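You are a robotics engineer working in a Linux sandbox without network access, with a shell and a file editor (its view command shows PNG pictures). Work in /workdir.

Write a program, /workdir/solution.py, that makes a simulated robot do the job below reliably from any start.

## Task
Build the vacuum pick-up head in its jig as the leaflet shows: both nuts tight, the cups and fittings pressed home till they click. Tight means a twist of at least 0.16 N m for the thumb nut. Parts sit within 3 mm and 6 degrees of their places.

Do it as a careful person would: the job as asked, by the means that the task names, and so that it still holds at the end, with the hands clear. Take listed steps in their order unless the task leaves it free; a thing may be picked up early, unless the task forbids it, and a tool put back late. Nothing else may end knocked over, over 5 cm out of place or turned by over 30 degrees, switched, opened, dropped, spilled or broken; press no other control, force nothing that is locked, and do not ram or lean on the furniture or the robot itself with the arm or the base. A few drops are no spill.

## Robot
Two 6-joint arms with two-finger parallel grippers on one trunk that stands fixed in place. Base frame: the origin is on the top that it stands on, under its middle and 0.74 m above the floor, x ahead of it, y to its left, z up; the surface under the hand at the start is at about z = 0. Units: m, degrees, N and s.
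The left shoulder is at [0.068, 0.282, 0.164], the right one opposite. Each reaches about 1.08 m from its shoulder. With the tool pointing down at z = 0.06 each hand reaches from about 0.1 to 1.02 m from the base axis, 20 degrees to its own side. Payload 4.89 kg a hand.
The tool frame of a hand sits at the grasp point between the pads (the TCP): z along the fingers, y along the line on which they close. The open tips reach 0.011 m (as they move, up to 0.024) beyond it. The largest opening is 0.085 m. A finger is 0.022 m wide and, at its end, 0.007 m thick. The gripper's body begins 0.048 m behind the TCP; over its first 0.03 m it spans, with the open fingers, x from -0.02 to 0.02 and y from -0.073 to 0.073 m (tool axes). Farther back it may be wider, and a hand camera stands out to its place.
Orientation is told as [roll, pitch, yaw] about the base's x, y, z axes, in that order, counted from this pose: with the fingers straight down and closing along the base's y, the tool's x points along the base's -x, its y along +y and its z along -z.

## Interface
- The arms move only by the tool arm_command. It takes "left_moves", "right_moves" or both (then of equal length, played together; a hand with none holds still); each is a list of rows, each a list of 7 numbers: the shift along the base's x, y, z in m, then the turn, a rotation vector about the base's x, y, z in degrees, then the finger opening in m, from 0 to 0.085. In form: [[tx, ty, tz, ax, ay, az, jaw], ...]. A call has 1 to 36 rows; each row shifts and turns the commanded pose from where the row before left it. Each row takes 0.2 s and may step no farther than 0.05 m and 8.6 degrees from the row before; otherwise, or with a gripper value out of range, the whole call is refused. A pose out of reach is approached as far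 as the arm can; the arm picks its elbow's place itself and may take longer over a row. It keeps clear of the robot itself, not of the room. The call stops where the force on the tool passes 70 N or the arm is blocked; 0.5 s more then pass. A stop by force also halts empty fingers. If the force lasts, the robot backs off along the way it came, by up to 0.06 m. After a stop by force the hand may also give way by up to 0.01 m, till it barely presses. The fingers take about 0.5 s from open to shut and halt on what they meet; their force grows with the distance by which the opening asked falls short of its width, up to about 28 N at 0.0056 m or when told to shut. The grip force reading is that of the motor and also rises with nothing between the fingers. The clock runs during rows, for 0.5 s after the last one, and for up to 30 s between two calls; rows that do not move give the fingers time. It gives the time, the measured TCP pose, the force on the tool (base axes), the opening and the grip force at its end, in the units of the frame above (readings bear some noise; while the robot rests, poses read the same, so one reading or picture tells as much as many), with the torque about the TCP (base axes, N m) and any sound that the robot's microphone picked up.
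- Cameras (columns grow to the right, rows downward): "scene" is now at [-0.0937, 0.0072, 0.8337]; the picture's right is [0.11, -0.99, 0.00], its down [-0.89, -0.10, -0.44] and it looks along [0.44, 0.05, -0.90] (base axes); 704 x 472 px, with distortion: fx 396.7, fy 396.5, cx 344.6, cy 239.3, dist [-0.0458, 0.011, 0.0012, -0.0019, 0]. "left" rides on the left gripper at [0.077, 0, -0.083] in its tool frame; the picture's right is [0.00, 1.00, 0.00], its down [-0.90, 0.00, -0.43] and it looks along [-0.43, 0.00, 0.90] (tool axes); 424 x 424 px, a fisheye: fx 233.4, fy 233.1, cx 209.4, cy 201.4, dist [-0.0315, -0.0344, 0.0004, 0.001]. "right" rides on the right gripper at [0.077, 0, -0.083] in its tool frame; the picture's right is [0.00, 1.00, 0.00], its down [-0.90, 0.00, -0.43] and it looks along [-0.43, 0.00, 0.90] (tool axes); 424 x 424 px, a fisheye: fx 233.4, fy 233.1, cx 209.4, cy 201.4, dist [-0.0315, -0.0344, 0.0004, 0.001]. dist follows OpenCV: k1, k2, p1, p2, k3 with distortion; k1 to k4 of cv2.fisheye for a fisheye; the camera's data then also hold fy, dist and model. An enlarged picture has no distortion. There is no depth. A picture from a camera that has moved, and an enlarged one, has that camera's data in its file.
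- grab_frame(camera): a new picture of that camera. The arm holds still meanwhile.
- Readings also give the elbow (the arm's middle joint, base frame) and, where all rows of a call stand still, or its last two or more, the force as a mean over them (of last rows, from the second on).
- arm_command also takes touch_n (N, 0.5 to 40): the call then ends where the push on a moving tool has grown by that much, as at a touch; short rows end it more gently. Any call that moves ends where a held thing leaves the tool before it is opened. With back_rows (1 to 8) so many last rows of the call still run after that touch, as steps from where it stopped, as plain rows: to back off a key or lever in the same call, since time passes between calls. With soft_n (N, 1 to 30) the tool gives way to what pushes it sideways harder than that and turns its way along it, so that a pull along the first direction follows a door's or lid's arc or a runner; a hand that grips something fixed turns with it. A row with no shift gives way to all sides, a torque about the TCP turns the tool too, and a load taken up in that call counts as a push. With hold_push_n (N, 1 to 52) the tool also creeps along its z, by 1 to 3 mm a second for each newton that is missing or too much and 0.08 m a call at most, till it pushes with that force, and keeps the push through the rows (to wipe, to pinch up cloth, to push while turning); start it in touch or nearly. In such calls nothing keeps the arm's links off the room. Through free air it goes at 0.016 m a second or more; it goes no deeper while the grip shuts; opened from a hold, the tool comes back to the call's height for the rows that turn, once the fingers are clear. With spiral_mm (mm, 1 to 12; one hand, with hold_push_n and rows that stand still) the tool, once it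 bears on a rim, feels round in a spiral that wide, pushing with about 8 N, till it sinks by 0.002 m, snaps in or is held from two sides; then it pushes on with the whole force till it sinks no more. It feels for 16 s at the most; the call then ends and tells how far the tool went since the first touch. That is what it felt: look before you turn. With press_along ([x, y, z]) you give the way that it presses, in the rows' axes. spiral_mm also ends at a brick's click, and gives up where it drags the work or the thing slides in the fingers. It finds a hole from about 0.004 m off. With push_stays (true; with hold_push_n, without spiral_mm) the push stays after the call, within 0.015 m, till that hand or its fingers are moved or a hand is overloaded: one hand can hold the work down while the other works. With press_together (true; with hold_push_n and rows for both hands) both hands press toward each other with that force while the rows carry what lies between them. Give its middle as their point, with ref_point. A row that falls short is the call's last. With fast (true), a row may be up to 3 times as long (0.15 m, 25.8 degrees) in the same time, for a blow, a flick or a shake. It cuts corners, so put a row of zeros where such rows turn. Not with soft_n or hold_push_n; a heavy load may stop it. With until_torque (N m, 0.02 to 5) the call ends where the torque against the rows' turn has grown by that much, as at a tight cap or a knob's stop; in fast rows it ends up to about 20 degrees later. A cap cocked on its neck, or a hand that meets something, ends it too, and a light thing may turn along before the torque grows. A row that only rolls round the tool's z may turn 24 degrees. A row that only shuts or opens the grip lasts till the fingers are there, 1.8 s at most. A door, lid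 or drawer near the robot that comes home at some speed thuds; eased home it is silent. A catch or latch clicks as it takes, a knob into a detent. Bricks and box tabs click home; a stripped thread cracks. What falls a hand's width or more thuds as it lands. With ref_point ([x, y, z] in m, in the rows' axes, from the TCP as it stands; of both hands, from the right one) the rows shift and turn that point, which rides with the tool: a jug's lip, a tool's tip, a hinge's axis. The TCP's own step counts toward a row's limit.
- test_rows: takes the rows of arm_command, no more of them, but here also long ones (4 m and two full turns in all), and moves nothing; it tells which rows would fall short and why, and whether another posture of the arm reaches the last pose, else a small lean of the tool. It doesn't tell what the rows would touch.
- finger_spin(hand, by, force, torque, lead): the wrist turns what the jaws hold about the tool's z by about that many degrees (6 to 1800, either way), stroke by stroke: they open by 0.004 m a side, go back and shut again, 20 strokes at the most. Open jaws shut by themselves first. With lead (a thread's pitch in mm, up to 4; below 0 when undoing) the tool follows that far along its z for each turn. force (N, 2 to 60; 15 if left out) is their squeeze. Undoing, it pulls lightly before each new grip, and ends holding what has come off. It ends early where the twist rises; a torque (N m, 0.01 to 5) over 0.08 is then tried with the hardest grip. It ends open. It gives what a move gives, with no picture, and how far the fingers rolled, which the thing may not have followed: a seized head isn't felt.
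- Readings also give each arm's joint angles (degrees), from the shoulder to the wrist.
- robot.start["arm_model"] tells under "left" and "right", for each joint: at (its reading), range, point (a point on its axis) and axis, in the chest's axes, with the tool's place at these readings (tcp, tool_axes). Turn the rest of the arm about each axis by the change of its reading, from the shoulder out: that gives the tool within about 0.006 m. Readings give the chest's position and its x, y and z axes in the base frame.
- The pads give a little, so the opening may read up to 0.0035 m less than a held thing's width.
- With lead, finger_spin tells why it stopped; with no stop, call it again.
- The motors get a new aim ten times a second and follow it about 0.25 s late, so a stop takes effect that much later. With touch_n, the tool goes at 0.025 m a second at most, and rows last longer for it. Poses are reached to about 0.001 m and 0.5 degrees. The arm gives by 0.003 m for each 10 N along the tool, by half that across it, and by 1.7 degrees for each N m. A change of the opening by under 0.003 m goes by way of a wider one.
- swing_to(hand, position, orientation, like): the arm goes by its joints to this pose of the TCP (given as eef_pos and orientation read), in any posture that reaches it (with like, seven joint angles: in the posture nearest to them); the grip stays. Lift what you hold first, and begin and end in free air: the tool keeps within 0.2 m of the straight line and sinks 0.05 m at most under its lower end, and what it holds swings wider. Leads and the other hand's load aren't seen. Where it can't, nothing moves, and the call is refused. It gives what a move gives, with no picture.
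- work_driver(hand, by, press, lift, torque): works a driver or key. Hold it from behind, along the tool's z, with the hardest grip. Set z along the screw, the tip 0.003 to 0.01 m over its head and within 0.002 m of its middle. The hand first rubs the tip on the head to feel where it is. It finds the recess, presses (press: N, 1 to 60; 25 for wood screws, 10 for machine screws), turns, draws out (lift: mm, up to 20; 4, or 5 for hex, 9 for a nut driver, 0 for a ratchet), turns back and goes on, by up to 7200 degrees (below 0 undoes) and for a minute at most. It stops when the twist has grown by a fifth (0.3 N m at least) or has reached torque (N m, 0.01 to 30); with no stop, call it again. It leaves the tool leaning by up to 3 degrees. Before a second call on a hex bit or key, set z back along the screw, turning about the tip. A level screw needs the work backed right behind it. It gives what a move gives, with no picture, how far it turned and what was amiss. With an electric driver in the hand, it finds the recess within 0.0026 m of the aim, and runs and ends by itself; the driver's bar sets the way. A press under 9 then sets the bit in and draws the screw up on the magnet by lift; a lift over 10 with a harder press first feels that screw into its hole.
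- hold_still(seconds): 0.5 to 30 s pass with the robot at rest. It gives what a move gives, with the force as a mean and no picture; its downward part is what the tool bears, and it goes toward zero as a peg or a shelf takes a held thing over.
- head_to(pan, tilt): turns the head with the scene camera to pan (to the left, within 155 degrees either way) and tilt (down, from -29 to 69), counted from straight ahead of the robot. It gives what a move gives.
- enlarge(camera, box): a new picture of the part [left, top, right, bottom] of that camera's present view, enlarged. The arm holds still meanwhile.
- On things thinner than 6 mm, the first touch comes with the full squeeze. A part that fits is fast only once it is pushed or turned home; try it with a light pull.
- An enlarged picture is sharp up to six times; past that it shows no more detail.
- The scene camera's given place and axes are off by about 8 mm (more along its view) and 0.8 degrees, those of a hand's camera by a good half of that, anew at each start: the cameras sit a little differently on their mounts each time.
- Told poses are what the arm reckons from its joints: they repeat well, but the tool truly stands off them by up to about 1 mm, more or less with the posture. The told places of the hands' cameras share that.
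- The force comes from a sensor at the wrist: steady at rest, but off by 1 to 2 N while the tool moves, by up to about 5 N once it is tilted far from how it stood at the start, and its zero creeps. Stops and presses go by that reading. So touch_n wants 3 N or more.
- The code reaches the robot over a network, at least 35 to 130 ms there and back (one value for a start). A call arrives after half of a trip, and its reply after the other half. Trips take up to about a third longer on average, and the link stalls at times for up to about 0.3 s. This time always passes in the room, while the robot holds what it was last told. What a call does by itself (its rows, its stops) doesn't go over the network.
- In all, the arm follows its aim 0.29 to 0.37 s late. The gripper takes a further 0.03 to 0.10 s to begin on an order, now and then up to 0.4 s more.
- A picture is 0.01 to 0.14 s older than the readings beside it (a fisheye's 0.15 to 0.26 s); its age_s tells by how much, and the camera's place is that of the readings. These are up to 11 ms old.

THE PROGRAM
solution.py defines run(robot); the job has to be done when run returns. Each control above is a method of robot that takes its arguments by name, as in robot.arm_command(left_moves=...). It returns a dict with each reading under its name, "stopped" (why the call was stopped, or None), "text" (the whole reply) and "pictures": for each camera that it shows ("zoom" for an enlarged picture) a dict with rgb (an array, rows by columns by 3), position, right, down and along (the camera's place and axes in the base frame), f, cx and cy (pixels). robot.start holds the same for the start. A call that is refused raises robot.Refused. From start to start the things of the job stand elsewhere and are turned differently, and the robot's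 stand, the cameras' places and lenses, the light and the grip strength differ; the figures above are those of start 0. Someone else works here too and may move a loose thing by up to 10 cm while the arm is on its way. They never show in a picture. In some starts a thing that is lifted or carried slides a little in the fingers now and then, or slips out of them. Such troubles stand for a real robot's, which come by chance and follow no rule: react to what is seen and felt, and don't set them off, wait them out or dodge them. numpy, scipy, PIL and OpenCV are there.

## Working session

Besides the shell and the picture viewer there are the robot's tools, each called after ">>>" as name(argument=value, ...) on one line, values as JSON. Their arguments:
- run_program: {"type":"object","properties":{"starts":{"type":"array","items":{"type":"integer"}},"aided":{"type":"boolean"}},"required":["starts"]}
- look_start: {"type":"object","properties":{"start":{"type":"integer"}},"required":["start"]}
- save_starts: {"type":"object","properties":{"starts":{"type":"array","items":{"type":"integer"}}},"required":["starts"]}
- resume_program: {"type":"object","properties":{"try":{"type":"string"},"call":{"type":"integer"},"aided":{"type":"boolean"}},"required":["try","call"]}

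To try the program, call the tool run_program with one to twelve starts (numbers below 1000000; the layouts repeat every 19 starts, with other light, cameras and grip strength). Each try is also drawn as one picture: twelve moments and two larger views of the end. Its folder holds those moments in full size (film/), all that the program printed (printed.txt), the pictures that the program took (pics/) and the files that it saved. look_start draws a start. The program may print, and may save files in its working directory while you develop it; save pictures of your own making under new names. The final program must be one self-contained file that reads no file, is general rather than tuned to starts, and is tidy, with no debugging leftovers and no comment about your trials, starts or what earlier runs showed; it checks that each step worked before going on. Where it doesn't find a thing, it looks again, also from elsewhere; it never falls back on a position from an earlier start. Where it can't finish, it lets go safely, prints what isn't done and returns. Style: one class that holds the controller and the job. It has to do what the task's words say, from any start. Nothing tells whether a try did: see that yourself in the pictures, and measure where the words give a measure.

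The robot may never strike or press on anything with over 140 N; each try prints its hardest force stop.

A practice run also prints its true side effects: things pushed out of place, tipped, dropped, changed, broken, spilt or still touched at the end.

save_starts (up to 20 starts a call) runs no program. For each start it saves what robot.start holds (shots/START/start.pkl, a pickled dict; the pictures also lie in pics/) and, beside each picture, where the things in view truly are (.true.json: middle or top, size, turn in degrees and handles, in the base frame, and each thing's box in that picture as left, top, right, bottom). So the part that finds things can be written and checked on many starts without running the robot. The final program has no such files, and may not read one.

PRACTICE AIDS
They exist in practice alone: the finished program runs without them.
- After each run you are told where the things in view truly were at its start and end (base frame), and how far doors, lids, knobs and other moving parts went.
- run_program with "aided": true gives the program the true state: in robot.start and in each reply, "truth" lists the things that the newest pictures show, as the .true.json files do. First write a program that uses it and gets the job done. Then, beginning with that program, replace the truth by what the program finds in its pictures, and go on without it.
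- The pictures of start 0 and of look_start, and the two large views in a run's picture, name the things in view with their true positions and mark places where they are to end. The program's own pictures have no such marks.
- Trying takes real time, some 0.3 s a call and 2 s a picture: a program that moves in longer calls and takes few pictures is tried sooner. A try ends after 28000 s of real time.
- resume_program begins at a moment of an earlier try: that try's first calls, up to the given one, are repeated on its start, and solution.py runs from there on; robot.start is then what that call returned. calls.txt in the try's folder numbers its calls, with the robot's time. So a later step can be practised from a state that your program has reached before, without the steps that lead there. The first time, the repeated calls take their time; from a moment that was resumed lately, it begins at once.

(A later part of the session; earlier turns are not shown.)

```bash
cd /workdir; sed -n 520,1060p solution.py
```

```text
    middle = carried(pose, (0, 0, np.mean(ROUND[kind].painted)))
    margin = int(within * pixels_per_metre(view, middle))
    _, score, _, best = cv2.minMaxLoc(overlap(view, pose, kind, margin))
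    there = on_plane(view, project(view, middle) + best - margin, middle[2])
    return rigid(place=there - middle) @ pose, score


# ---------------------------------------------------------------- recognising things
def spot_long(view, kind, z):
    """Rough poses of a long thing that lies flat with its frame at this height."""
    if kind == "jig":
        return [level(p.place, p.angle) for p in patches(view, view.paints["white"], z, 0.012)
                if 0.24 < p.long < 0.31 and 0.07 < p.short < 0.125 and p.place[0] < 0.45]
    if kind == "cover":
        size = int(0.008 * view.f * -view.pose[2, 2] / (view.pose[2, 3] - z)) | 1     # wider than the blue rings
        mask = cv2.morphologyEx(view.paints["blue"].astype(np.uint8), cv2.MORPH_OPEN,
                                cv2.getStructuringElement(cv2.MORPH_ELLIPSE, (size, size)))
        return [level(p.place - (0, 0, COVER_SIZE[2]), p.angle) for p in patches(view, mask, z + COVER_SIZE[2], 0.0015)
                if 0.18 < p.long < 0.29 and p.short < 0.06]
    oranges, blues = ([p.place for p in patches(view, view.paints[colour], z, 1.5e-4) if p.long < 0.03]
                      for colour in ("orange", "blue"))
    return [level((orange + far) / 2, bearing(orange - far)) @ rigid(place=(0.018, -PORT_ROW, 0))
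            for orange, far in product(oranges, blues)
            if abs(span(orange, far) - 0.072) < 0.008 and any(span(near, (orange + far) / 2) < 0.004 for near in blues)]


def pose_long(views, kind, rise):
    """The pose of a long thing and the share of it that fits. From one view it is taken to lie as it is laid out,
    give or take the rise; with more views it may lie anyhow, though rather level."""
    height, reaches = LONG[kind].height, (0.012, 0.006, 0.003, 0.0015)[kind != "cover":]
    if len(views) == 1:
        starts = [(rough, (0.01, 0.01, rise, 0, 0, 3)) for rough in spot_long(views[0], kind, height)]
    else:
        roughs = [next(chain(*(spot_long(view, kind, height + rise) for view in views)), None) for rise in RISES]
        starts = [(rough @ level((0, 0, 0), roll=roll), (0.01, 0.01, 0.01, 8 * free, 5 * free, 3))
                  for rough in roughs if rough is not None for roll, free in ((0, 0), (0, 1), (-40, 1), (40, 1))]
    pose, share = max((fit(views, OUTLINES[kind], start, slack, reaches) for start, slack in starts),
                      key=lambda found: found[1] + 0.02 * (lean(found[0]) < 0.01), default=(None, 0))
    if kind == "cover" and share and lean(pose) > 90:
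        pose = pose @ level((0, 0, COVER_SIZE[2]), roll=180)
    return pose, share


def spot_leaflet(view):
    """The pose of the leaflet that leans at the back of the table, from its lower edge."""
    mask = cv2.morphologyEx(view.paints["white"].astype(np.uint8), cv2.MORPH_CLOSE, np.ones((5, 5), np.uint8))
    for contour in cv2.findContours(mask, cv2.RETR_EXTERNAL, cv2.CHAIN_APPROX_NONE)[0]:
        rim = on_plane(view, contour[:, 0], 0)
        if rim[:, 0].min() > 0.45 and np.ptp(rim[:, 1]) > 0.15:
            yaw = min(np.arange(-10, 10, 0.5), key=lambda yaw: np.ptp(np.percentile(rim @ heading(yaw), (15, 35))))
            edge = np.percentile((rim - rim.mean(0)) @ heading(yaw), 25) - 0.003
            return [level(rim.mean(0) + edge * heading(yaw), yaw, LEAFLET_LEAN)]
    return []


def spot_round(view, kind):
    """Scores and rough poses of the parts of a kind that stand as they are laid out."""
    part = ROUND[kind]
    middle = np.mean(part.painted)
    found = [matched(view, rigid(place=patch.place - (0, 0, middle)), kind, 0.006)
             for patch in patches(view, view.paints[part.paint], part.foot + middle, 4e-5)
             if patch.long < 0.06 and not patch.cut]
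    return [(score, pose) for pose, score in found if score > 0.4]


def spot_board(places):
    """The pose of a board, from the places of the parts in its pockets."""
    places = [place[:2] for place in places if any(0.04 < span(place, other) < 0.058 for other in places)]
    if len(places) < 5:
        return []
    (x, y), sides, angle = cv2.minAreaRect(np.float32(places) * 1000)
    if not np.allclose(np.sort(sides)[::-1] / 1000, BOARD_POCKETS, atol=0.01):
        return []
    return [level((x / 1000, y / 1000, BOARD_TOP), angle + 90 * (sides[1] > sides[0]))]


def pose_round(views, masks, kind, place):
    """The pose of a round part that lies anyhow near a place, or None; masks show where it may be in the views."""
    part = ROUND[kind]
    steps = np.arange(-0.03, 0.031, 0.003)
    spots = grid(place[0] + steps, place[1] + steps, np.arange(0.004, 0.09, 0.003))
    votes = [sampled(cv2.GaussianBlur(np.float32(mask), (0, 0), 0.004 * pixels_per_metre(view, place)),
                     project(view, spots))
             for view, mask in zip(views, masks)]
    centre = spots[np.argmax(np.sqrt(np.add(votes, 0.01)).prod(0) * (1 - 12 * span(spots.T, place)))]

    coarse = [Record(pose=view.pose, f=view.f / 3, centre=(view.centre - 1) / 3, size=view.size // 3, paints={
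        part.paint: cv2.resize(np.float32(view.paints[part.paint]), None, fx=1 / 3, fy=1 / 3,
                               interpolation=cv2.INTER_AREA)})
        for view in views]
    shifts = grid(*[np.arange(-0.012, 0.0121, 0.001)] * 3)
    moves = [project(view, centre + shifts) - project(view, centre) for view in coarse]
    margin = int(np.abs(moves).max()) + 1
    trials = []
    for k, pitch in enumerate(np.degrees(np.arccos(np.linspace(1, -1, 260)))):
        pose = level(centre, 137.5 * k, pitch) @ rigid(place=(0, 0, -np.mean(part.painted)))
        scores = sum(sampled(overlap(view, pose, kind, margin), move + margin) for view, move in zip(coarse, moves))
        trials.append((scores.max(), rigid(place=shifts[scores.argmax()]) @ pose))
    picks = []
    for _, pose in sorted(trials, key=lambda trial: -trial[0]):
        if len(picks) < 10 and all(pose[:3, 2] @ other[:3, 2] < 0.9 for other in picks):
            picks.append(pose)

    best, least, slack = None, 1.15, (0.003, 0.003, 0.003, 10, 10, 0)
    for pose in picks:
        pose, _ = fit(views, round_outline(kind), pose, slack, (0.0025, 0.0012))
        pose, share = fit(views, round_outline(kind, whole=True), pose, slack, (0.0012, 0.0007))
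        score = share + np.mean([overlap(view, pose, kind)[0, 0] for view in views])
        if score > least and rims(kind, pose)[:, 2].min() > -0.003:
            best, least = pose, score
    if best is None:
        return None
    yaw, pitch = bearing(best[:3, 2]), lean(best)
    if kind == "buffer" and pitch > 90:
        yaw, pitch = yaw + 180, 180 - pitch
    pitch = 0 if pitch < 6 else 180 if pitch > 174 else pitch
    return level(carried(best, (0, 0, part.length / 2)), yaw, pitch) @ rigid(place=(0, 0, -part.length / 2))


# ---------------------------------------------------------------- ways to grip
# Each gives the tool's pose, the width between the pads, whether the part can go to its seat in this grip,
# a cost and, for a round part, the tool's pitch for setting it down.
def long_grasps(kind, pose, turn):
    """By the long sides; a thing that leans may need a grip that is shallow, askew or near an end."""
    thing = LONG[kind]
    yaw, pitch, roll = Rotation.from_matrix(pose[:3, :3]).as_euler("ZYX", degrees=True)
    tilts = {np.clip(share * wrapped(roll, 90), -30, 30) for share in (1, 0.6, 0.3, 0)}
    for along, tilt, depth in product(np.arange(-thing.span, thing.span + 0.01, 0.02), tilts,
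                                      (thing.depth, 0.003, 0.0015, -0.003, -0.01)):
        axes = tool_axes(yaw, pitch, tilt) @ level((0, 0, 0), turn)[:3, :3]
        x, y, z = (carried(pose, grid([along], *thing.section)) @ axes).T
        tips = depth + max(z[y > y.max() - 0.002].min(), z[y < y.min() + 0.002].min())
        yield Record(tool=rigid(axes, axes @ (x.mean(), y.mean(), tips - tip_reach(np.ptp(y)))), width=np.ptp(y),
                     final=lean(pose) < 5 and depth == thing.depth and abs(along) < 0.05,
                     cost=500 * abs(along) + 2 * abs(wrapped(roll - tilt, 90)) + 150 * (1 - depth / thing.depth))


def seating_grasps(kind, pose):
    """From above, for a part that stands; where room is short, with the edges of the pads."""
    part = ROUND[kind]
    pitches = () if lean(pose) > 30 else (0,) if kind == "nut" else (0, -8, -15, -22)
    for yaw, pitch, higher, short in product(range(0, 360, 15), pitches, (0, 0.004),
                                             (0,) if kind == "nut" else (0, 0.0075)):
        bite = part.bite + higher - 0.7 * FINGER_HALF_WIDTH * np.sin(np.radians(pitch))
        off_flats = kind in ("fitting", "silencer") and yaw % 60 != 30
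        yield Record(tool=pose @ grasp_pose((0, 0, bite) - short * heading(yaw), yaw, pitch, part.width),
                     width=part.width, rest=pitch, final=True,
                     cost=25 * off_flats - 2 * pitch + 15000 * higher + 10000 * short)


def turning_grasps(kind, pose):
    """By the sides with a pitched tool, to stand a lying part up or lay down one that is on its head."""
    part, axis = ROUND[kind], pose[:3, 2]
    waist = carried(pose, [(0, 0, z) for z in np.arange(*part.waist, 0.001)])
    surface, fingers = rims(kind, pose), finger_points(part.width)
    floor = max(surface[:, 2].min(), 0)
    yaws = range(0, 360, 30) if abs(axis[2]) > 0.999 else (bearing(axis), bearing(axis) + 180)
    ends = [(0, 200), (-90, 400), (90, 400)] + [(180, 200)] * (kind == "buffer")
    for yaw, pitch, (end, cost) in product(yaws, (PITCH_RANGE[0], -28, -15, 0, 15, 30), ends):
        rest = pitch + wrapped(end - np.degrees(np.arctan2(axis @ heading(yaw), axis[2])))
        if not PITCH_RANGE[0] <= rest <= PITCH_RANGE[1]:
            continue
        up = tool_axes(0, rest)[2]
        for point, depth in product(waist[::2], (-0.002, 0, 0.0015, 0.0025, 0.004)):
            tool = grasp_pose(point + depth * tool_axes(yaw, pitch)[:, 2], yaw, pitch, part.width)
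            tool = raised(tool, max(0, floor + 0.001 - carried(tool, fingers)[:, 2].min()))
            inverse = np.linalg.inv(tool)
            x, _, z = carried(inverse, waist).T
            hold = np.sum((np.abs(x) < FINGER_HALF_WIDTH) * np.clip((tip_reach(part.width) - z) / 0.002, 0, 1))
            if hold >= 3 and (carried(inverse, surface) @ up).min() < (fingers @ up).min() + 0.001:
                yield Record(tool=tool, width=part.width, rest=rest, final=False,
                             cost=cost - 12 * min(hold, 12) + 0.3 * (abs(pitch) + abs(rest)))


def shifting_grasps(kind, pose):
    """From above by any two sides, to take a part out of a corner."""
    surface = rims(kind, pose)
    middle = carried(pose, (0, 0, np.mean(ROUND[kind].waist)))
    for turn, ahead, depth in product(range(0, 360, 15), (0, -0.007, 0.007), (0.005, 0.002)):
        yaw = bearing(pose[:3, 2]) + turn
        across = (surface - middle) @ heading(yaw + 90)
        point = middle + ahead * heading(yaw) + (across.max() + across.min()) / 2 * heading(yaw + 90) - (0, 0, depth)
        yield Record(tool=grasp_pose(point, yaw, 0, np.ptp(across)), width=np.ptp(across), rest=0, final=False,
                     cost=500 + 2 * abs(wrapped(turn, 90)) + 3000 * (abs(ahead) - depth))


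class HeadBuilder:
    """Drives the arms and cameras and does the job."""

    def __init__(self, robot):
        self.robot = robot
        self.now = robot.start
        chest = np.array(self.now["chest position"])
        self.foot = {hand: (chest + self.now["arm_model"][hand]["point"][0]) * [1, 1, 0] for hand in SIDE}
        self.lens = dict(robot.start["pictures"])
        self.jaw = {hand: WIDE_OPEN for hand in SIDE}
        self.mount = {hand: rigid(CAMERA_AXES, CAMERA_PLACE) for hand in SIDE}
        self.scene_mount = np.eye(4)
        self.gain = {}              # each camera's white balance
        self.calibrated = set()
        self.hand = None            # the working hand; the other one is parked
        self.seen = {}              # by kind, the poses of what lies on the table
        self.astray = np.array([0.3, 0.0, 0.0])     # where the thing in work was last known to be
        self.jig = None             # the jig's pose as measured from close by
        self.manifold = None
        self.held = None            # the held thing's kind, its pose in the tool's frame and the grasp that took it
        self.origin = {}            # where the long things were first taken up
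        self.blocked = []           # tool poses at which the fingers met something
        self.clicked = False
        self.shifts = Counter()     # by step, how often its part has shifted in the fingers
        self.built = []             # the steps of the leaflet that are done

    # ------------------------------------------------------------ the arms
    def pose(self, hand=None):
        hand = hand or self.hand
        roll, pitch, yaw = self.now[hand + "_orientation"]
        return rigid(tool_axes(yaw, pitch, roll), self.now[hand + "_eef_pos"])

    def opening(self):
        return self.now[self.hand + "_grip_width"]

    def arm_bearing(self, place, hand=None):
        """The bearing of the arm's plane when its tool is at this place."""
        hand = hand or self.hand
        aside = np.degrees(np.arcsin(min(1.0, WRIST_OFFSET / span(place, self.foot[hand]))))
        return wrapped(bearing(place - self.foot[hand]) + SIDE[hand] * aside)

    def nearest_column(self, place):
        """Distance and bearing to the nearest upright part of the robot itself."""
        column = min((np.zeros(3), *self.foot.values()), key=lambda column: span(column, place))
        return span(column, place), bearing(column - place)

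    def base_gap(self, place):
        """How much closer to an arm's foot the pads could be than this place."""
        return min(span(place, foot) for foot in self.foot.values()) - BASE_RADIUS

    def path(self, hand, start, goal, step=0.04):
        """Poses along a straight line; the wrist turns the way that keeps it off its stops."""
        ends = np.array([tool_angles(start), tool_angles(goal)])
        for angles, pose in zip(ends, (start, goal)):
            arm = self.arm_bearing(pose[:3, 3], hand)
            angles[0] = arm + wrapped(angles[0] - arm)
        shift = goal[:3, 3] - start[:3, 3]
        count = int(max(np.linalg.norm(shift) / step, np.abs(ends[1] - ends[0]).sum() / 8)) + 1
        return [rigid(tool_axes(*(ends[0] + share * (ends[1] - ends[0]))), start[:3, 3] + share * shift)
                for share in np.arange(1, count + 1) / count]

    def way(self, start, goal, floor):
        """Poses that lead to a goal: up to the floor, away from the robot's columns, across and down."""
        def clear(pose):
            pose = cleared(pose, floor)
            distance, direction = self.nearest_column(pose[:3, 3])
< truncated lines 253-267 >
...   def play(self, hand, poses, **options):
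        rows = self.rows(hand, poses)
        for first in range(0, len(rows), 36):
            self.now = self.robot.arm_command(**{hand + "_moves": rows[first:first + 36]}, **options)
            self.clicked |= any(sound in str(self.now.get("heard")) for sound in ("snap", "click"))
            if self.now["stopped"]:
                break
        if self.held and (self.opening() < 0.003 or "left the tool" in str(self.now["stopped"])):
            self.astray, self.held = self.held_pose()[:3, 3], None
            raise Setback("it slipped out of the fingers")

    def move(self, *goals, step=0.04, **options):
        """Goes through free air by these poses and comes to rest at the last."""
        for goals in (goals, goals[-1:]):
            poses = [self.pose()]
            for goal in goals:
                poses += self.path(self.hand, poses[-1], goal, step) + [goal]
            self.play(self.hand, poses[1:] + [goals[-1]], **options)
            distance, angle = apart(self.pose(), goals[-1])
            if distance < 0.004 and angle < 3 and not self.now["stopped"]:
                return
            if self.now["stopped"] or distance > 0.015:
                break
        raise Setback(f"the {self.hand} hand did not get to its goal ({self.now['stopped'] or 'out of reach'})")

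    def go(self, goal, floor, step=0.04):
        self.move(*self.way(self.pose(), goal, floor), step=step)

    def reachable(self, goals, floor):
        """Whether the hand can go to these poses in turn."""
        poses = [self.pose()]
        for goal in goals:
            for stage in self.way(poses[-1], goal, floor):
                if max(apart(poses[-1], stage)) > 1e-4:
                    poses += self.path(self.hand, poses[-1], stage)[::-6][::-1]
        try:
            verdict = self.robot.test_rows(**{self.hand + "_moves": self.rows(self.hand, poses[1:] or poses)[:36]})
        except self.robot.Refused:
            return False
        return "fall short" not in verdict["text"]

    def feel_to(self, goal, force, step=0.003):
        """Goes toward a pose till the tool meets this force; tells how far short it stopped."""
        self.play(self.hand, self.path(self.hand, self.pose(), goal, step), touch_n=force)
        short = self.pose()[:3, 3] - goal[:3, 3]
        if not self.now["stopped"] and np.linalg.norm(short) > 0.0015:
            self.play(self.hand, [rigid(place=short) @ self.pose()])
        return np.linalg.norm(short)

    def settle(self, goal, heights):
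        """Comes down over a pose in short steps, each of which takes out what the last one missed."""
        for height in heights:
            self.move(raised(goal, height), touch_n=8)

    def set_jaw(self, opening):
        self.jaw[self.hand] = float(np.clip(opening, 0, WIDE_OPEN))
        self.play(self.hand, [self.pose()])

    def swing(self, hand, direction, radius, height):
        """Turns the whole arm about its foot, the tool pointing down and facing outward."""
        here = self.pose(hand)
        arm = self.arm_bearing(here[:3, 3], hand)
        reach = np.sqrt(max(span(here[:3, 3], self.foot[hand]) ** 2 - WRIST_OFFSET ** 2, 0))
        yaw, pitch, roll = tool_angles(here)
        start = np.array([arm, reach, here[2, 3], wrapped(yaw - arm), pitch, roll])
        change = np.array([direction, radius, height, 0, 0, 0]) - start
        shift = np.radians(abs(change[0])) * (max(reach, radius) + 0.03) + np.hypot(*change[1:3])
        count = int(max(shift / 0.048, (abs(change[0] + change[3]) + np.abs(change[4:]).sum()) / 8)) + 1
        poses = []
        for share in np.arange(1, count + 1) / count:
            arm, reach, z, twist, pitch, roll = start + share * change
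            place = self.foot[hand] + reach * heading(arm) + WRIST_OFFSET * heading(arm - 90 * SIDE[hand])
            poses.append(rigid(tool_axes(arm + twist, pitch, roll), place + [0, 0, z]))
        self.play(hand, poses)
        if self.now["stopped"]:
            raise Setback(f"the {hand} arm was stopped ({self.now['stopped']})")

    def park(self, hand):
        """Swings the arm to the back, where its shoulder and its shadow are off the work."""
        here = self.pose(hand)
        self.play(hand, self.path(hand, here, cleared(here, min(0.38, here[2, 3] + 0.12))))
        self.swing(hand, 0, 0.42, 0.40)
        self.swing(hand, 166 * SIDE[hand], 0.50, 0.45)
        self.hand = None

    def use(self, hand):
        if hand != self.hand:
            if self.hand:
                self.park(self.hand)
            self.swing(hand, 0, 0.42, 0.40)
            self.hand = hand
            self.swing(hand, -40 * SIDE[hand], 0.44, 0.22)
        if self.built and hand not in self.calibrated:
            self.calibrate()

    def hand_for(self, place, nearest=0.42):
        """The hand for work at a place: the present one if it has room there."""
        hands = self.calibrated if self.calibrated and not self.built else SIDE
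        spans = {hand: span(place, self.foot[hand]) for hand in SIDE}
        if self.hand and nearest < spans[self.hand] < 0.86:
            return self.hand
        return min(hands, key=lambda hand: (spans[hand] > 0.86, abs(spans[hand] - 0.62)))

    # ------------------------------------------------------------ the cameras
    def look(self, points, camera=None):
        """An enlarged, white-balanced view that holds these points."""
        camera = camera or self.hand
        lens = self.lens[camera]
        if camera == "scene":
            eye = rigid(np.array([lens["right"], lens["down"], lens["along"]]).T, lens["position"])
        else:
            eye = self.pose() @ self.mount[camera]
        flat = project(Record(pose=eye, f=1.0, centre=0.0), points)
        low, high = np.clip([flat.min(0), flat.max(0)], -1.6, 1.6)
        window = np.array([low, [high[0], low[1]], high, [low[0], high[1]]])
        if lens["model"] == "fisheye":
            radius = np.linalg.norm(window, axis=1, keepdims=True) + 1e-9
            angle = np.arctan(radius)
            window = window / radius * angle * (1 + lens["dist"][0] * angle ** 2 + lens["dist"][1] * angle ** 4)
        pixels = window * lens["f"] + [lens["cx"], lens["cy"]]
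        size = np.array(lens["rgb"].shape[1::-1])
        low = np.clip(np.floor([pixels[[0, 3], 0].mean(), pixels[[0, 1], 1].mean()]), 0, size - 24)
        high = np.clip(np.ceil([pixels[[1, 2], 0].mean(), pixels[[2, 3], 1].mean()]), low + 24, size)
        picture = self.robot.enlarge(camera=camera, box=[float(v) for v in (*low, *high)])["pictures"]["zoom"]
        return self.view_of(camera, picture)

    def view_of(self, camera, picture):
        rgb = cv2.GaussianBlur(np.asarray(picture["rgb"], np.float32), (0, 0), 0.9)
        if camera not in self.gain:
            wood = np.median(rgb[(rgb[..., 0] > 1.2 * rgb[..., 2]) & (rgb[..., 1] > 50)], axis=0)
            self.gain[camera] = (WOOD / WOOD[1] * wood[1] / wood).astype(np.float32)
        rgb = rgb * self.gain[camera]
        axes = Rotation.from_matrix(np.array([picture["right"], picture["down"], picture["along"]]).T).as_matrix()
        view = Record(camera=camera, rgb=rgb, paints=paints(rgb), f=picture["f"], boxes=[],
                      centre=np.array([picture["cx"], picture["cy"]]), size=np.array(rgb.shape[1::-1]))
        if camera == "scene":
            view.pose = self.scene_mount @ rigid(axes, picture["position"])
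        else:
            view.tool = rigid(axes @ CAMERA_AXES.T, self.pose()[:3, 3])
            view.pose = view.tool @ self.mount[camera]
            view.boxes = gripper_boxes(view.tool, self.opening())
        return view

    def look_at(self, kind, pose, margin):
        window = (LONG if kind in LONG else ROUND)[kind].window
        return self.look(carried(pose, corners(*window, np.array([margin, margin, min(margin, 0.004)]))))

    def rings_view(self, margin=0.007):
        view = self.look_at("manifold", self.manifold, margin)
        view.boxes += self.built_boxes() + (boxes_of(self.held.kind, self.held_pose()) if self.held else [])
        return view

    def head_views(self):
        """The table as the head camera sees it with both arms parked."""
        if self.hand:
            self.park(self.hand)
        self.now = self.robot.head_to(pan=0, tilt=64)
        self.lens["scene"] = self.robot.grab_frame(camera="scene")["pictures"]["scene"]
        return [self.look(corners((0.04, y - 0.2, 0), (0.56, y + 0.2, 0)), "scene") for y in (0, 0.27, -0.27)]

    def facing(self, place):
        """A yaw at which the hand's camera is clear of the robot and sees this place."""
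        distance, direction = self.nearest_column(place)
        arm = self.arm_bearing(place)
        return arm + np.clip(wrapped(direction - arm), -115, 115) if distance < 0.2 else arm

    def overview(self, place):
        """A wide view of the table round a place, or none if the hand cannot get there."""
        place = np.array([min(place[0], 0.46), place[1], 0.02])
        self.use(self.hand_for(place, 0.3))
        self.jaw[self.hand] = WIDE_OPEN
        distance, direction = self.nearest_column(place)
        for back in (0, 0.05, 0.1):
            aside = max(0, 0.18 - distance) * heading(direction) + back * heading(self.arm_bearing(place))
            stand = rigid(tool_axes(self.facing(place)), place - aside + (0, 0, 0.2))
            if self.reachable([stand], 0.2):
                self.go(stand, 0.2)
                return [self.look(carried(level(place, self.facing(place)),
                                          corners((-0.15, -0.15, 0), (0.15, 0.15, 0))))]
        return []

    def close_views(self, place, size=0.035):
        """Up to three close views, from different sides, of what lies this far round a place."""
        self.use(self.hand_for(place))
        self.jaw[self.hand] = WIDE_OPEN
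        height, views = max(0.106, self.headroom() + 0.015, size + 0.04), []
        for yaw in self.facing(place) + np.array([0, -50, 50]):
            for back in (0.015, 0.05, 0.085):
                stand = rigid(tool_axes(yaw), (*(place - back * heading(yaw))[:2], height))
                if self.reachable([stand], height):
                    self.go(stand, height)
                    window = corners((-size, -size, -place[2]), (size, size, 0.06 - place[2]))
                    views.append(self.look(carried(level(place, yaw), window)))
                    break
        return views

    def search(self):
        """Views in which to look for a thing: round where it was last, from the head, then all over the table."""
        yield from self.overview(self.astray)
        yield from self.head_views()
        for place in SWEEP:
            yield from self.overview(place)

    def calibrate(self):
        """Fits the hand camera's mount to pictures of the manifold's rings from all round."""
        middle = carried(self.manifold, (0, PORT_ROW, 0))
        arm = self.arm_bearing(middle)
        self.jaw[self.hand] = WIDE_OPEN
        views = []
        for turn, pitch, height, ahead in ((0, 0, 0.17, 0), (-60, -15, 0.11, -0.01), (-130, 0, 0.10, 0.03),
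                                           (-60, 0, 0.09, 0), (0, 15, 0.10, 0.02), (65, 0, 0.08, -0.02),
                                           (130, 0, 0.11, 0.03)):
            for pitch in (pitch, -10):
                stand = rigid(tool_axes(arm + turn, pitch), middle + ahead * heading(arm + turn) + (0, 0, height))
                if self.reachable([stand], 0):
                    self.move(stand)
                    views.append(self.rings_view(0.022))
                    break
        manifold, share = fit(views, ring_outline, self.manifold, (0.01, 0.01, 0, 0, 0, 3),
                              (0.025, 0.015, 0.008, 0.004, 0.002, 0.001), (0.005, 0.005, 0.005, 0.7, 0.7, 0.7))
        if share < 0.6 or len(views) < 5:
            raise Setback(f"the {self.hand} camera could not be calibrated")
        self.manifold = manifold
        self.mount[self.hand] = np.linalg.inv(views[0].tool) @ views[0].pose
        self.calibrated.add(self.hand)

    # ------------------------------------------------------------ what is where
    def seat(self, step, z=None):
        """The pose of a step's part with its foot at this height over the manifold, or else at home."""
        kind, x, y = step
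        return self.manifold @ level((x, y, SEAT[kind][1] if z is None else z), 90 * (kind in ROUND))

    def to_do(self, kind=None):
        return [step for step in LEAFLET if step not in self.built and kind in (None, step[0])]

    def things(self):
        """Kind and pose of all that is known to be on the table."""
        things = [(kind, pose) for kind, poses in self.seen.items() for pose in poses]
        return things + [(step[0], self.seat(step) if step[0] in SEAT else self.manifold) for step in self.built]

    def obstacles(self):
        return [box for kind, pose in self.things() for box in boxes_of(kind, pose)]

    def built_boxes(self):
        return [box for step in self.built[1:] if step[0] != "buffer" for box in boxes_of(step[0], self.seat(step))]

    def headroom(self):
        """The height from which on things pass over all that stands on the table."""
        return max([0.048] + [pose[2, 3] + high[2] for pose, _, high in self.built_boxes()]) + 0.012

    def survey(self):
        """Takes stock of the table with the head camera."""
        views = self.head_views()
        seen = {kind: [pose for view in views for pose in spot_long(view, kind, thing.height)][:1]
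                for kind, thing in LONG.items()}
        seen["leaflet"] = spot_leaflet(views[0])
        taken = [box for kind, poses in seen.items() for pose in poses for box in boxes_of(kind, pose)]
        seen.update({kind: [] for kind in PARTS}, rests=list(seen["cover"]), board=[])
        found = [(score, kind, pose) for view in views for kind in PARTS for score, pose in spot_round(view, kind)]
        for _, kind, pose in sorted(found, key=lambda entry: -entry[0]):
            if gap(pose[None, :3, 3], taken) > 0.011 and self.nearest_column(pose[:3, 3])[0] > 0.085:
                seen[kind].append(pose)
                taken.append((pose, (-0.004, -0.004, -1), (0.004, 0.004, 1)))
        for kinds in BOARDS:
            for board in spot_board([pose[:3, 3] for kind in kinds for pose in seen[kind]]):
                seen["board"].append(board)
                seen.update({kind: [rigid(board[:3, :3], pose[:3, 3]) for pose in seen[kind]] for kind in kinds})
        self.seen = seen

    def measure_jig(self):
        """Measures the jig from close by, and by it the head camera's error."""
        rough = self.seen["jig"][:]
        jig, views = self.approach("jig")
        if fit(views, screw_outline, jig, (0.0005, 0.0005, 0, 0, 0, 0), (0.001,))[1] < 0.4:
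            raise Setback("the jig's screws are not where they should be")
```

```bash
cd /workdir; sed -n 1060,1340p solution.py
```

```text
            raise Setback("the jig's screws are not where they should be")
        shift = rigid(place=jig[:3, 3] - (rough or [jig])[0][:3, 3])
        self.scene_mount = shift @ self.scene_mount
        self.seen = {kind: [shift @ pose for pose in poses] for kind, poses in self.seen.items()}
        self.jig, self.seen["jig"] = jig, [jig]

    def measure_boards(self, views):
        """Corrects the boards that these views show, with the parts in their pockets."""
        for board in self.seen["board"]:
            pose, share = fit(views, board_outline, board, (0.003, 0.003, 0, 0, 0, 1), (0.006, 0.003, 0.0015))
            if share > 0.5:
                shift, boxes = pose @ np.linalg.inv(board), boxes_of("board", board)
                self.seen = {kind: [shift @ other if gap(other[None, :3, 3], boxes) < 0.001 else other
                                    for other in poses]
                             for kind, poses in self.seen.items()}

    def track_manifold(self):
        """Follows the manifold's play in its jig."""
        pose, share = fit([self.rings_view()], ring_outline, self.manifold, (0.001, 0.001, 0, 0, 0, 0.3))
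        if share > 0.5 and apart(pose, self.jig @ rigid(place=JIG_NEST))[0] < 0.003:
            self.manifold = pose

    def unexplained(self, view, kind):
        """The mask of a part's paint, without the known things that have it."""
        paint = ROUND[kind].paint
        margin = 0.006 if view.camera == "scene" else 0.003
        known = np.zeros(view.size[::-1], np.uint8)

        def mark(boxes, margin, value):
            for pose, low, high in boxes:
                fill_hull(known, project(view, carried(pose, corners(low, high, margin))), value)

        if paint == "white":
            mark(boxes_of("jig", self.jig), margin, 1)
            mark([(self.manifold, (*low[:2], 0), high) for low, high in BOXES["manifold"]], -0.002, 0)
        for x in (x for x, other in PORTS if ROUND[other].paint == paint):
            for radius, value in ((RING_RADII[0] + margin - 0.0018, 1), (max(0, RING_RADII[1] - margin + 0.002), 0)):
                fill_hull(known, project(view, carried(self.manifold, circle((x, PORT_ROW, 0), radius)[0])), value)
        for other, pose in self.things():
            if (other in ROUND and paint in (ROUND[other].paint, "white")) or (other, paint) == ("cover", "blue"):
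                mark(boxes_of(other, pose), margin, 1)
        return view.paints[paint] & (known == 0)

    def leads(self, view, kind):
        """The likeliest places for a round part that has gone astray, also some where its colour would not show."""
        leaflet = [box for pose in self.seen["leaflet"] for box in boxes_of("leaflet", pose)]
        found = [patch for guise in ROUND[kind].guises
                 for patch in patches(view, self.unexplained(view, guise), 0.02, 3e-5)
                 if patch.long < 0.08 and self.nearest_column(patch.place)[0] > 0.06
                 and gap(patch.place[None], leaflet) > 0 and not hidden(view, patch.place[None])[0]
                 and (guise == kind or gap(patch.place[None], boxes_of("manifold", self.manifold)) < 0.02)]
        found.sort(key=lambda patch: (0.02 + span(patch.place, self.astray)) / patch.area)
        blind = [self.astray] + [self.seat(self.to_do(kind)[0])[:3, 3]] * (view.camera == "scene")
        return [patch.place for patch in found[:4]] + [np.array([x, y, 0.02]) for x, y, _ in blind]

    def inspect(self, kind, place):
        """The pose of a loose round part that close views show near a place, or None."""
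        views = self.close_views(place)
        if len(views) < 2:
            return None
        self.measure_boards(views)
        homes = [self.seat(step)[:3, 3] for step in self.built if step[0] == kind]
        for guise in ROUND[kind].guises:
            pose = pose_round(views, [self.unexplained(view, guise) for view in views], guise, place)
            if pose is not None and all(span(pose[:3, 3], home) > 0.004 or pose[2, 3] > home[2] + 0.004
                                        for home in homes):
                self.seen[kind] = [other for other in self.seen[kind] if apart(pose, other)[0] > 0.008]
                return pose
        return None

    def hunt(self, kind):
        """The pose of a round part that has gone astray."""
        tried = []
        for view in self.search():
            for step in self.to_do(kind) if view.camera != "scene" else ():
                if self.sits(view, step):
                    return self.seat(step)
            for place in self.leads(view, kind):
                if all(span(place, other) > 0.015 for other in tried):
                    tried.append(place)
                    pose = self.inspect(kind, place)
                    if pose is not None:
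                        return pose
        raise Setback("it is nowhere to be seen")

    def approach(self, kind):
        """Brings the hand over a long thing; returns its pose and the views that show it."""
        last_seen, self.seen[kind] = self.seen[kind], []
        for rough in chain(last_seen, (pose for view in self.search()
                                       for pose in spot_long(view, kind, LONG[kind].height))):
            self.astray = place = rough[:3, 3]
            self.use(self.hand_for(place, 0.24))
            self.jaw[self.hand] = WIDE_OPEN
            self.go(rigid(tool_axes(self.lengthwise(rough)), place + (0, 0, 0.2 if kind == "jig" else 0.16)), 0.15)
            views = [self.look_at(kind, rough, 0.06 if kind == "manifold" else 0.035)]
            pose, share = pose_long(views, kind, 0 if self.hand in self.calibrated else 0.005)
            if kind in self.origin or (kind == "cover" and share < 0.8):
                views += self.close_views(place, 0.13)
                pose, share = pose_long(views, kind, 0)
            if share > 0.45:
                return pose, views
        raise Setback(f"the {kind} is nowhere to be seen")

    def sits(self, view, step):
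        """Whether the view shows a step's part at home."""
        kind, home = step[0], self.seat(step)
        if kind == "cover":
            pose, share = fit([view], cover_outline, home, (0.0005, 0.0005, 0.002, 0, 1, 0.5), (0.003, 0.0015, 0.0007))
            return share > 0.6 and np.all(np.less(apart(pose, home), (0.0035, 2.5)))
        if kind == "buffer":
            top, around = (sampled(view.paints["red"],
                                   project(view, carried(home, circle((0, 0, z), radius)[0]))).mean()
                           for z, radius in ((ROUND[kind].length, 0.003), (-SEAT[kind][1], 0.0095)))
            return top > 0.7 and around < 0.08
        pose, share = fit([view], round_outline(kind, self.manifold[2, 3] + 0.001, whole=True), home,
                          (0.0003, 0.0003, 0.002, 0, 0, 0))
        return -0.004 < pose[2, 3] - home[2, 3] < 0.0025 and share > 0.4 and overlap(view, pose, kind)[0, 0] > 0.5

    def recount(self, kind):
        """Looks which bores hold a part of this kind, since one may have fallen in or out."""
        middle = self.manifold[:3, 3]
        self.use(self.hand_for(middle, 0.3))
        self.jaw[self.hand] = WIDE_OPEN
        self.go(rigid(tool_axes(bearing(self.manifold[:3, 1])), middle + (0, 0, 0.1)), 0.13)
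        view = self.look(carried(self.manifold, corners((-0.08, -0.02, 0), (0.08, 0.02, 0.03))))
        self.built = [step for step in self.built if step[0] != kind]
        self.built += [step for step in self.to_do(kind) if self.sits(view, step)]

    # ------------------------------------------------------------ gripping and carrying
    def held_pose(self):
        return self.pose() @ self.held.pose

    def tool_for(self, pose):
        return pose @ np.linalg.inv(self.held.pose)

    def lengthwise(self, pose):
        """The tool's yaw that puts the fingers on the long sides of a thing."""
        return 90 * -SIDE[self.hand] + wrapped(bearing(pose[:3, 0]) - 90, 180)

    def room(self, tool, opening, obstacles):
        """How far the hand stays from the obstacles at this pose."""
        return gap(carried(tool, np.r_[finger_points(opening), BODY]), obstacles)

    def is_blocked(self, plan):
        """Whether the fingers have met something in much the same grip."""
        return any(apart(plan.tool, tool)[0] < 0.004 and np.abs(np.sum(plan.tool * tool, 0)[:3]).min() > 0.9
                   for tool in self.blocked)

    def plan_long(self, kind, pose):
        """The best way to grip a long thing that has room for the fingers; sets the opening for it."""
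        turn = 180 * (abs(wrapped(self.lengthwise(pose) - bearing(pose[:3, 0]))) > 90)
        obstacles = self.obstacles() + [TABLE]
        for plan in sorted(long_grasps(kind, pose, turn), key=lambda plan: plan.cost):
            for play in (0.016, 0.008):
                self.jaw[self.hand] = min(plan.width + play, WIDE_OPEN)
                if not self.is_blocked(plan) and self.room(plan.tool, self.jaw[self.hand], obstacles) > 0.0005:
                    return plan
        self.blocked = []
        raise Setback("there is no way to grip it")

    def plan_grasp(self, kind, pose):
        """The best way to grip a round part that has room for the fingers and is in reach, or None."""
        place = pose[:3, 3]
        distance, direction = self.nearest_column(place)
        wish, weight = (direction, 1) if distance < 0.19 else (0, 0.1)
        obstacles = self.obstacles()
        obstacles = [box for box, far in zip(obstacles, gaps(place[None], obstacles)) if far < 0.16]
        for grasps in (seating_grasps, turning_grasps, shifting_grasps):
            plans = []
            for plan in grasps(kind, pose):
                plan.base_gap = min(self.base_gap(carried(plan.tool, (0, 0, 0.012))), 0.012)
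                lowest = carried(plan.tool, finger_points(plan.width))[:, 2].min()
                if plan.base_gap < -0.004 or lowest < 0.0008 or self.is_blocked(plan):
                    continue
                shut = gap(carried(plan.tool, finger_points(min(plan.width, ROUND[kind].width))), obstacles)
                for play in (0.012, 0.005):
                    plan.opening = max(plan.width + play, 2 * ROUND[kind].radius + 0.003)
                    room = min(shut, self.room(plan.tool, plan.opening, obstacles))
                    if room > 0.002:
                        break
                plan.yaw, plan.pitch, _ = tool_angles(plan.tool)
                plan.cost += weight * abs(wrapped(plan.yaw - wish)) - 40000 * min(room, 0.003) - 2000 * play
                plan.cost -= 60000 * min(plan.base_gap - 0.001, 0)
                plans += [plan] * int(room > 0.0004)
            first = self.hand_for(place)
            for hand in (first, OTHER[first]) if plans else ():
                if not 0.2 < span(place, self.foot[hand]) < 0.95:
                    continue
                self.use(hand)
                best = {}
                for plan in sorted(plans, key=lambda plan: plan.cost):
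                    if abs(wrapped(plan.yaw - self.arm_bearing(place))) < 168:
                        best.setdefault((round(plan.yaw), round(plan.pitch), plan.base_gap // 0.004), plan)
                for plan in list(best.values())[:30]:
                    self.jaw[hand] = plan.opening
                    nearer = rigid(place=0.0035 * heading(direction)) @ plan.tool
                    if self.reachable([lifted(nearer, 0.015), nearer, self.drawn_out(nearer)], self.headroom() + 0.03):
                        return plan
        self.blocked = []
        return None

    def drag(self, kind, pose):
        """Draws a round part out of a place where it cannot be gripped, with the closed fingertips on its top."""
        surface = rims(kind, pose)
        top = surface[surface[:, 2] > surface[:, 2].max() - 0.001].mean(0)
        walls = [(place, low, high) for place, low, high in self.obstacles()
                 if carried(place, corners(low, high))[:, 2].max() > surface[:, 2].min() + 0.002]
        walls += [(rigid(place=foot), (-0.05, -0.05, 0), (0.05, 0.05, 0.2)) for foot in self.foot.values()]
        way = max(map(heading, range(0, 360, 15)),
                  key=lambda way: sum(gap(surface.mean(0) + [far * way], walls) for far in (0.005, 0.015, 0.03)))
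        self.use(self.hand_for(top))
        self.jaw[self.hand] = 0
        for aside, pitch, turn in product((0, 0.004, 0.008), (0, -15), sorted(range(-150, 151, 15), key=abs)):
            tool = grasp_pose(top + aside * way, self.arm_bearing(top) + turn, pitch, 0)
            stroke = [rigid(place=far * way) @ tool for far in np.linspace(0, 0.03, 6)]
            if (min(self.room(pose, 0, walls) for pose in stroke) > 0.0015
                    and self.reachable([lifted(tool, 0.02), *stroke], self.headroom() + 0.03)):
                self.go(lifted(tool, 0.02), self.headroom() + 0.03)
                self.feel_to(lifted(tool, -0.003), 4)
                here = self.pose()
                self.play(self.hand, self.path(self.hand, here, rigid(place=0.03 * way) @ here, 0.002), hold_push_n=5)
                self.astray = top + 0.03 * way
                return self.move(raised(self.pose(), 0.045), step=0.015)
        raise Setback("there is no way to grip it")

    def drawn_out(self, tool):
        """The tool's pose with its load out of the pocket: straight up, unless the base of an arm is in the way."""
        return (raised if self.base_gap(tool[:3, 3]) > 0.012 else lifted)(tool, 0.012)

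    def grip(self, kind, pose, plan):
        """Comes down round a thing and closes on it."""
        self.move(lifted(plan.tool, self.pose()[2, 3] - plan.tool[2, 3] - 0.003))
        if self.feel_to(plan.tool, 6) > 0.002:
            self.blocked.append(plan.tool)
            raise Setback("the fingers met something on their way down")
        self.set_jaw(0)
        if self.opening() < 0.003 or (plan.final and not -0.004 < self.opening() - plan.width < 0.003):
            raise Setback("the fingers did not close on it")
        inverse = np.linalg.inv(plan.tool)
        miss = carried(inverse, self.pose()[:3, 3]) * (1, 0, 1)
        self.held = Record(kind=kind, pose=rigid(place=-miss) @ inverse @ pose, plan=plan)

    def lift(self):
        """Lifts the held thing, slowly at first, till it passes over the rest."""
        here = self.pose()
        rise = self.headroom() - min(carried(pose, corners(low, high))[:, 2].min()
                                     for pose, low, high in boxes_of(self.held.kind, self.held_pose()))
        if rise > 0.002:
            self.move(self.drawn_out(here), step=0.006)
            self.move(lifted(self.drawn_out(here), max(0, rise - 0.012)))

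    def release(self, play=0.005):
        if self.held:
            self.astray, self.held = self.held_pose()[:3, 3], None
        self.set_jaw(self.opening() + play)
        self.move(raised(self.pose(), 0.045), step=0.015)

    def free_spot(self):
        """The tool's pose that sets the held round part on open table, with room to take it up again."""
        kind, rest, obstacles = self.held.kind, self.held.plan.rest, self.obstacles()
        spots = [spot for spot in grid(np.arange(0.30, 0.47, 0.02), np.arange(-0.46, 0.47, 0.04), [0.005])
                 if 0.43 < span(spot, self.foot[self.hand]) < 0.75 and gap(spot[None], obstacles) > 0.06]
        turns = (0, 20, -20, 40, -40, 60, -60, 90, -90, 120, -120)
        for spot, turn in product(sorted(spots, key=lambda spot: span(spot, self.pose()[:3, 3])), turns):
            tool = rigid(tool_axes(self.arm_bearing(spot) + turn, rest))
            part = tool @ self.held.pose
            surface = rims(kind, part)
            tool[:3, 3] = *(spot - surface.mean(0))[:2], -surface[:, 2].min()
            again = grasp_pose(spot, bearing(-part[:3, 2]), PITCH_RANGE[0], 0.02) if lean(part) > 30 else tool
            if (abs(wrapped(tool_angles(again)[0] - self.arm_bearing(spot))) < 150
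                    and min(self.room(pose, 0.04, obstacles) for pose in (tool, again)) > 0.015
                    and self.reachable([raised(tool, 0.06), tool, again], self.headroom() + 0.06)):
                return tool
        raise Setback("there is no free spot to set it down")

    def first_spot(self):
        """The tool's pose that lays the held long thing where it lay at first, as flat as the grip allows."""
        kind, origin = self.held.kind, self.origin[self.held.kind]
        tools = [self.tool_for(origin @ level((0, 0, 0), turn)) for turn in (0, 180)]
        yaw, pitch, roll = min(map(tool_angles, tools),
                               key=lambda angles: abs(wrapped(angles[0] - self.lengthwise(origin))))
```

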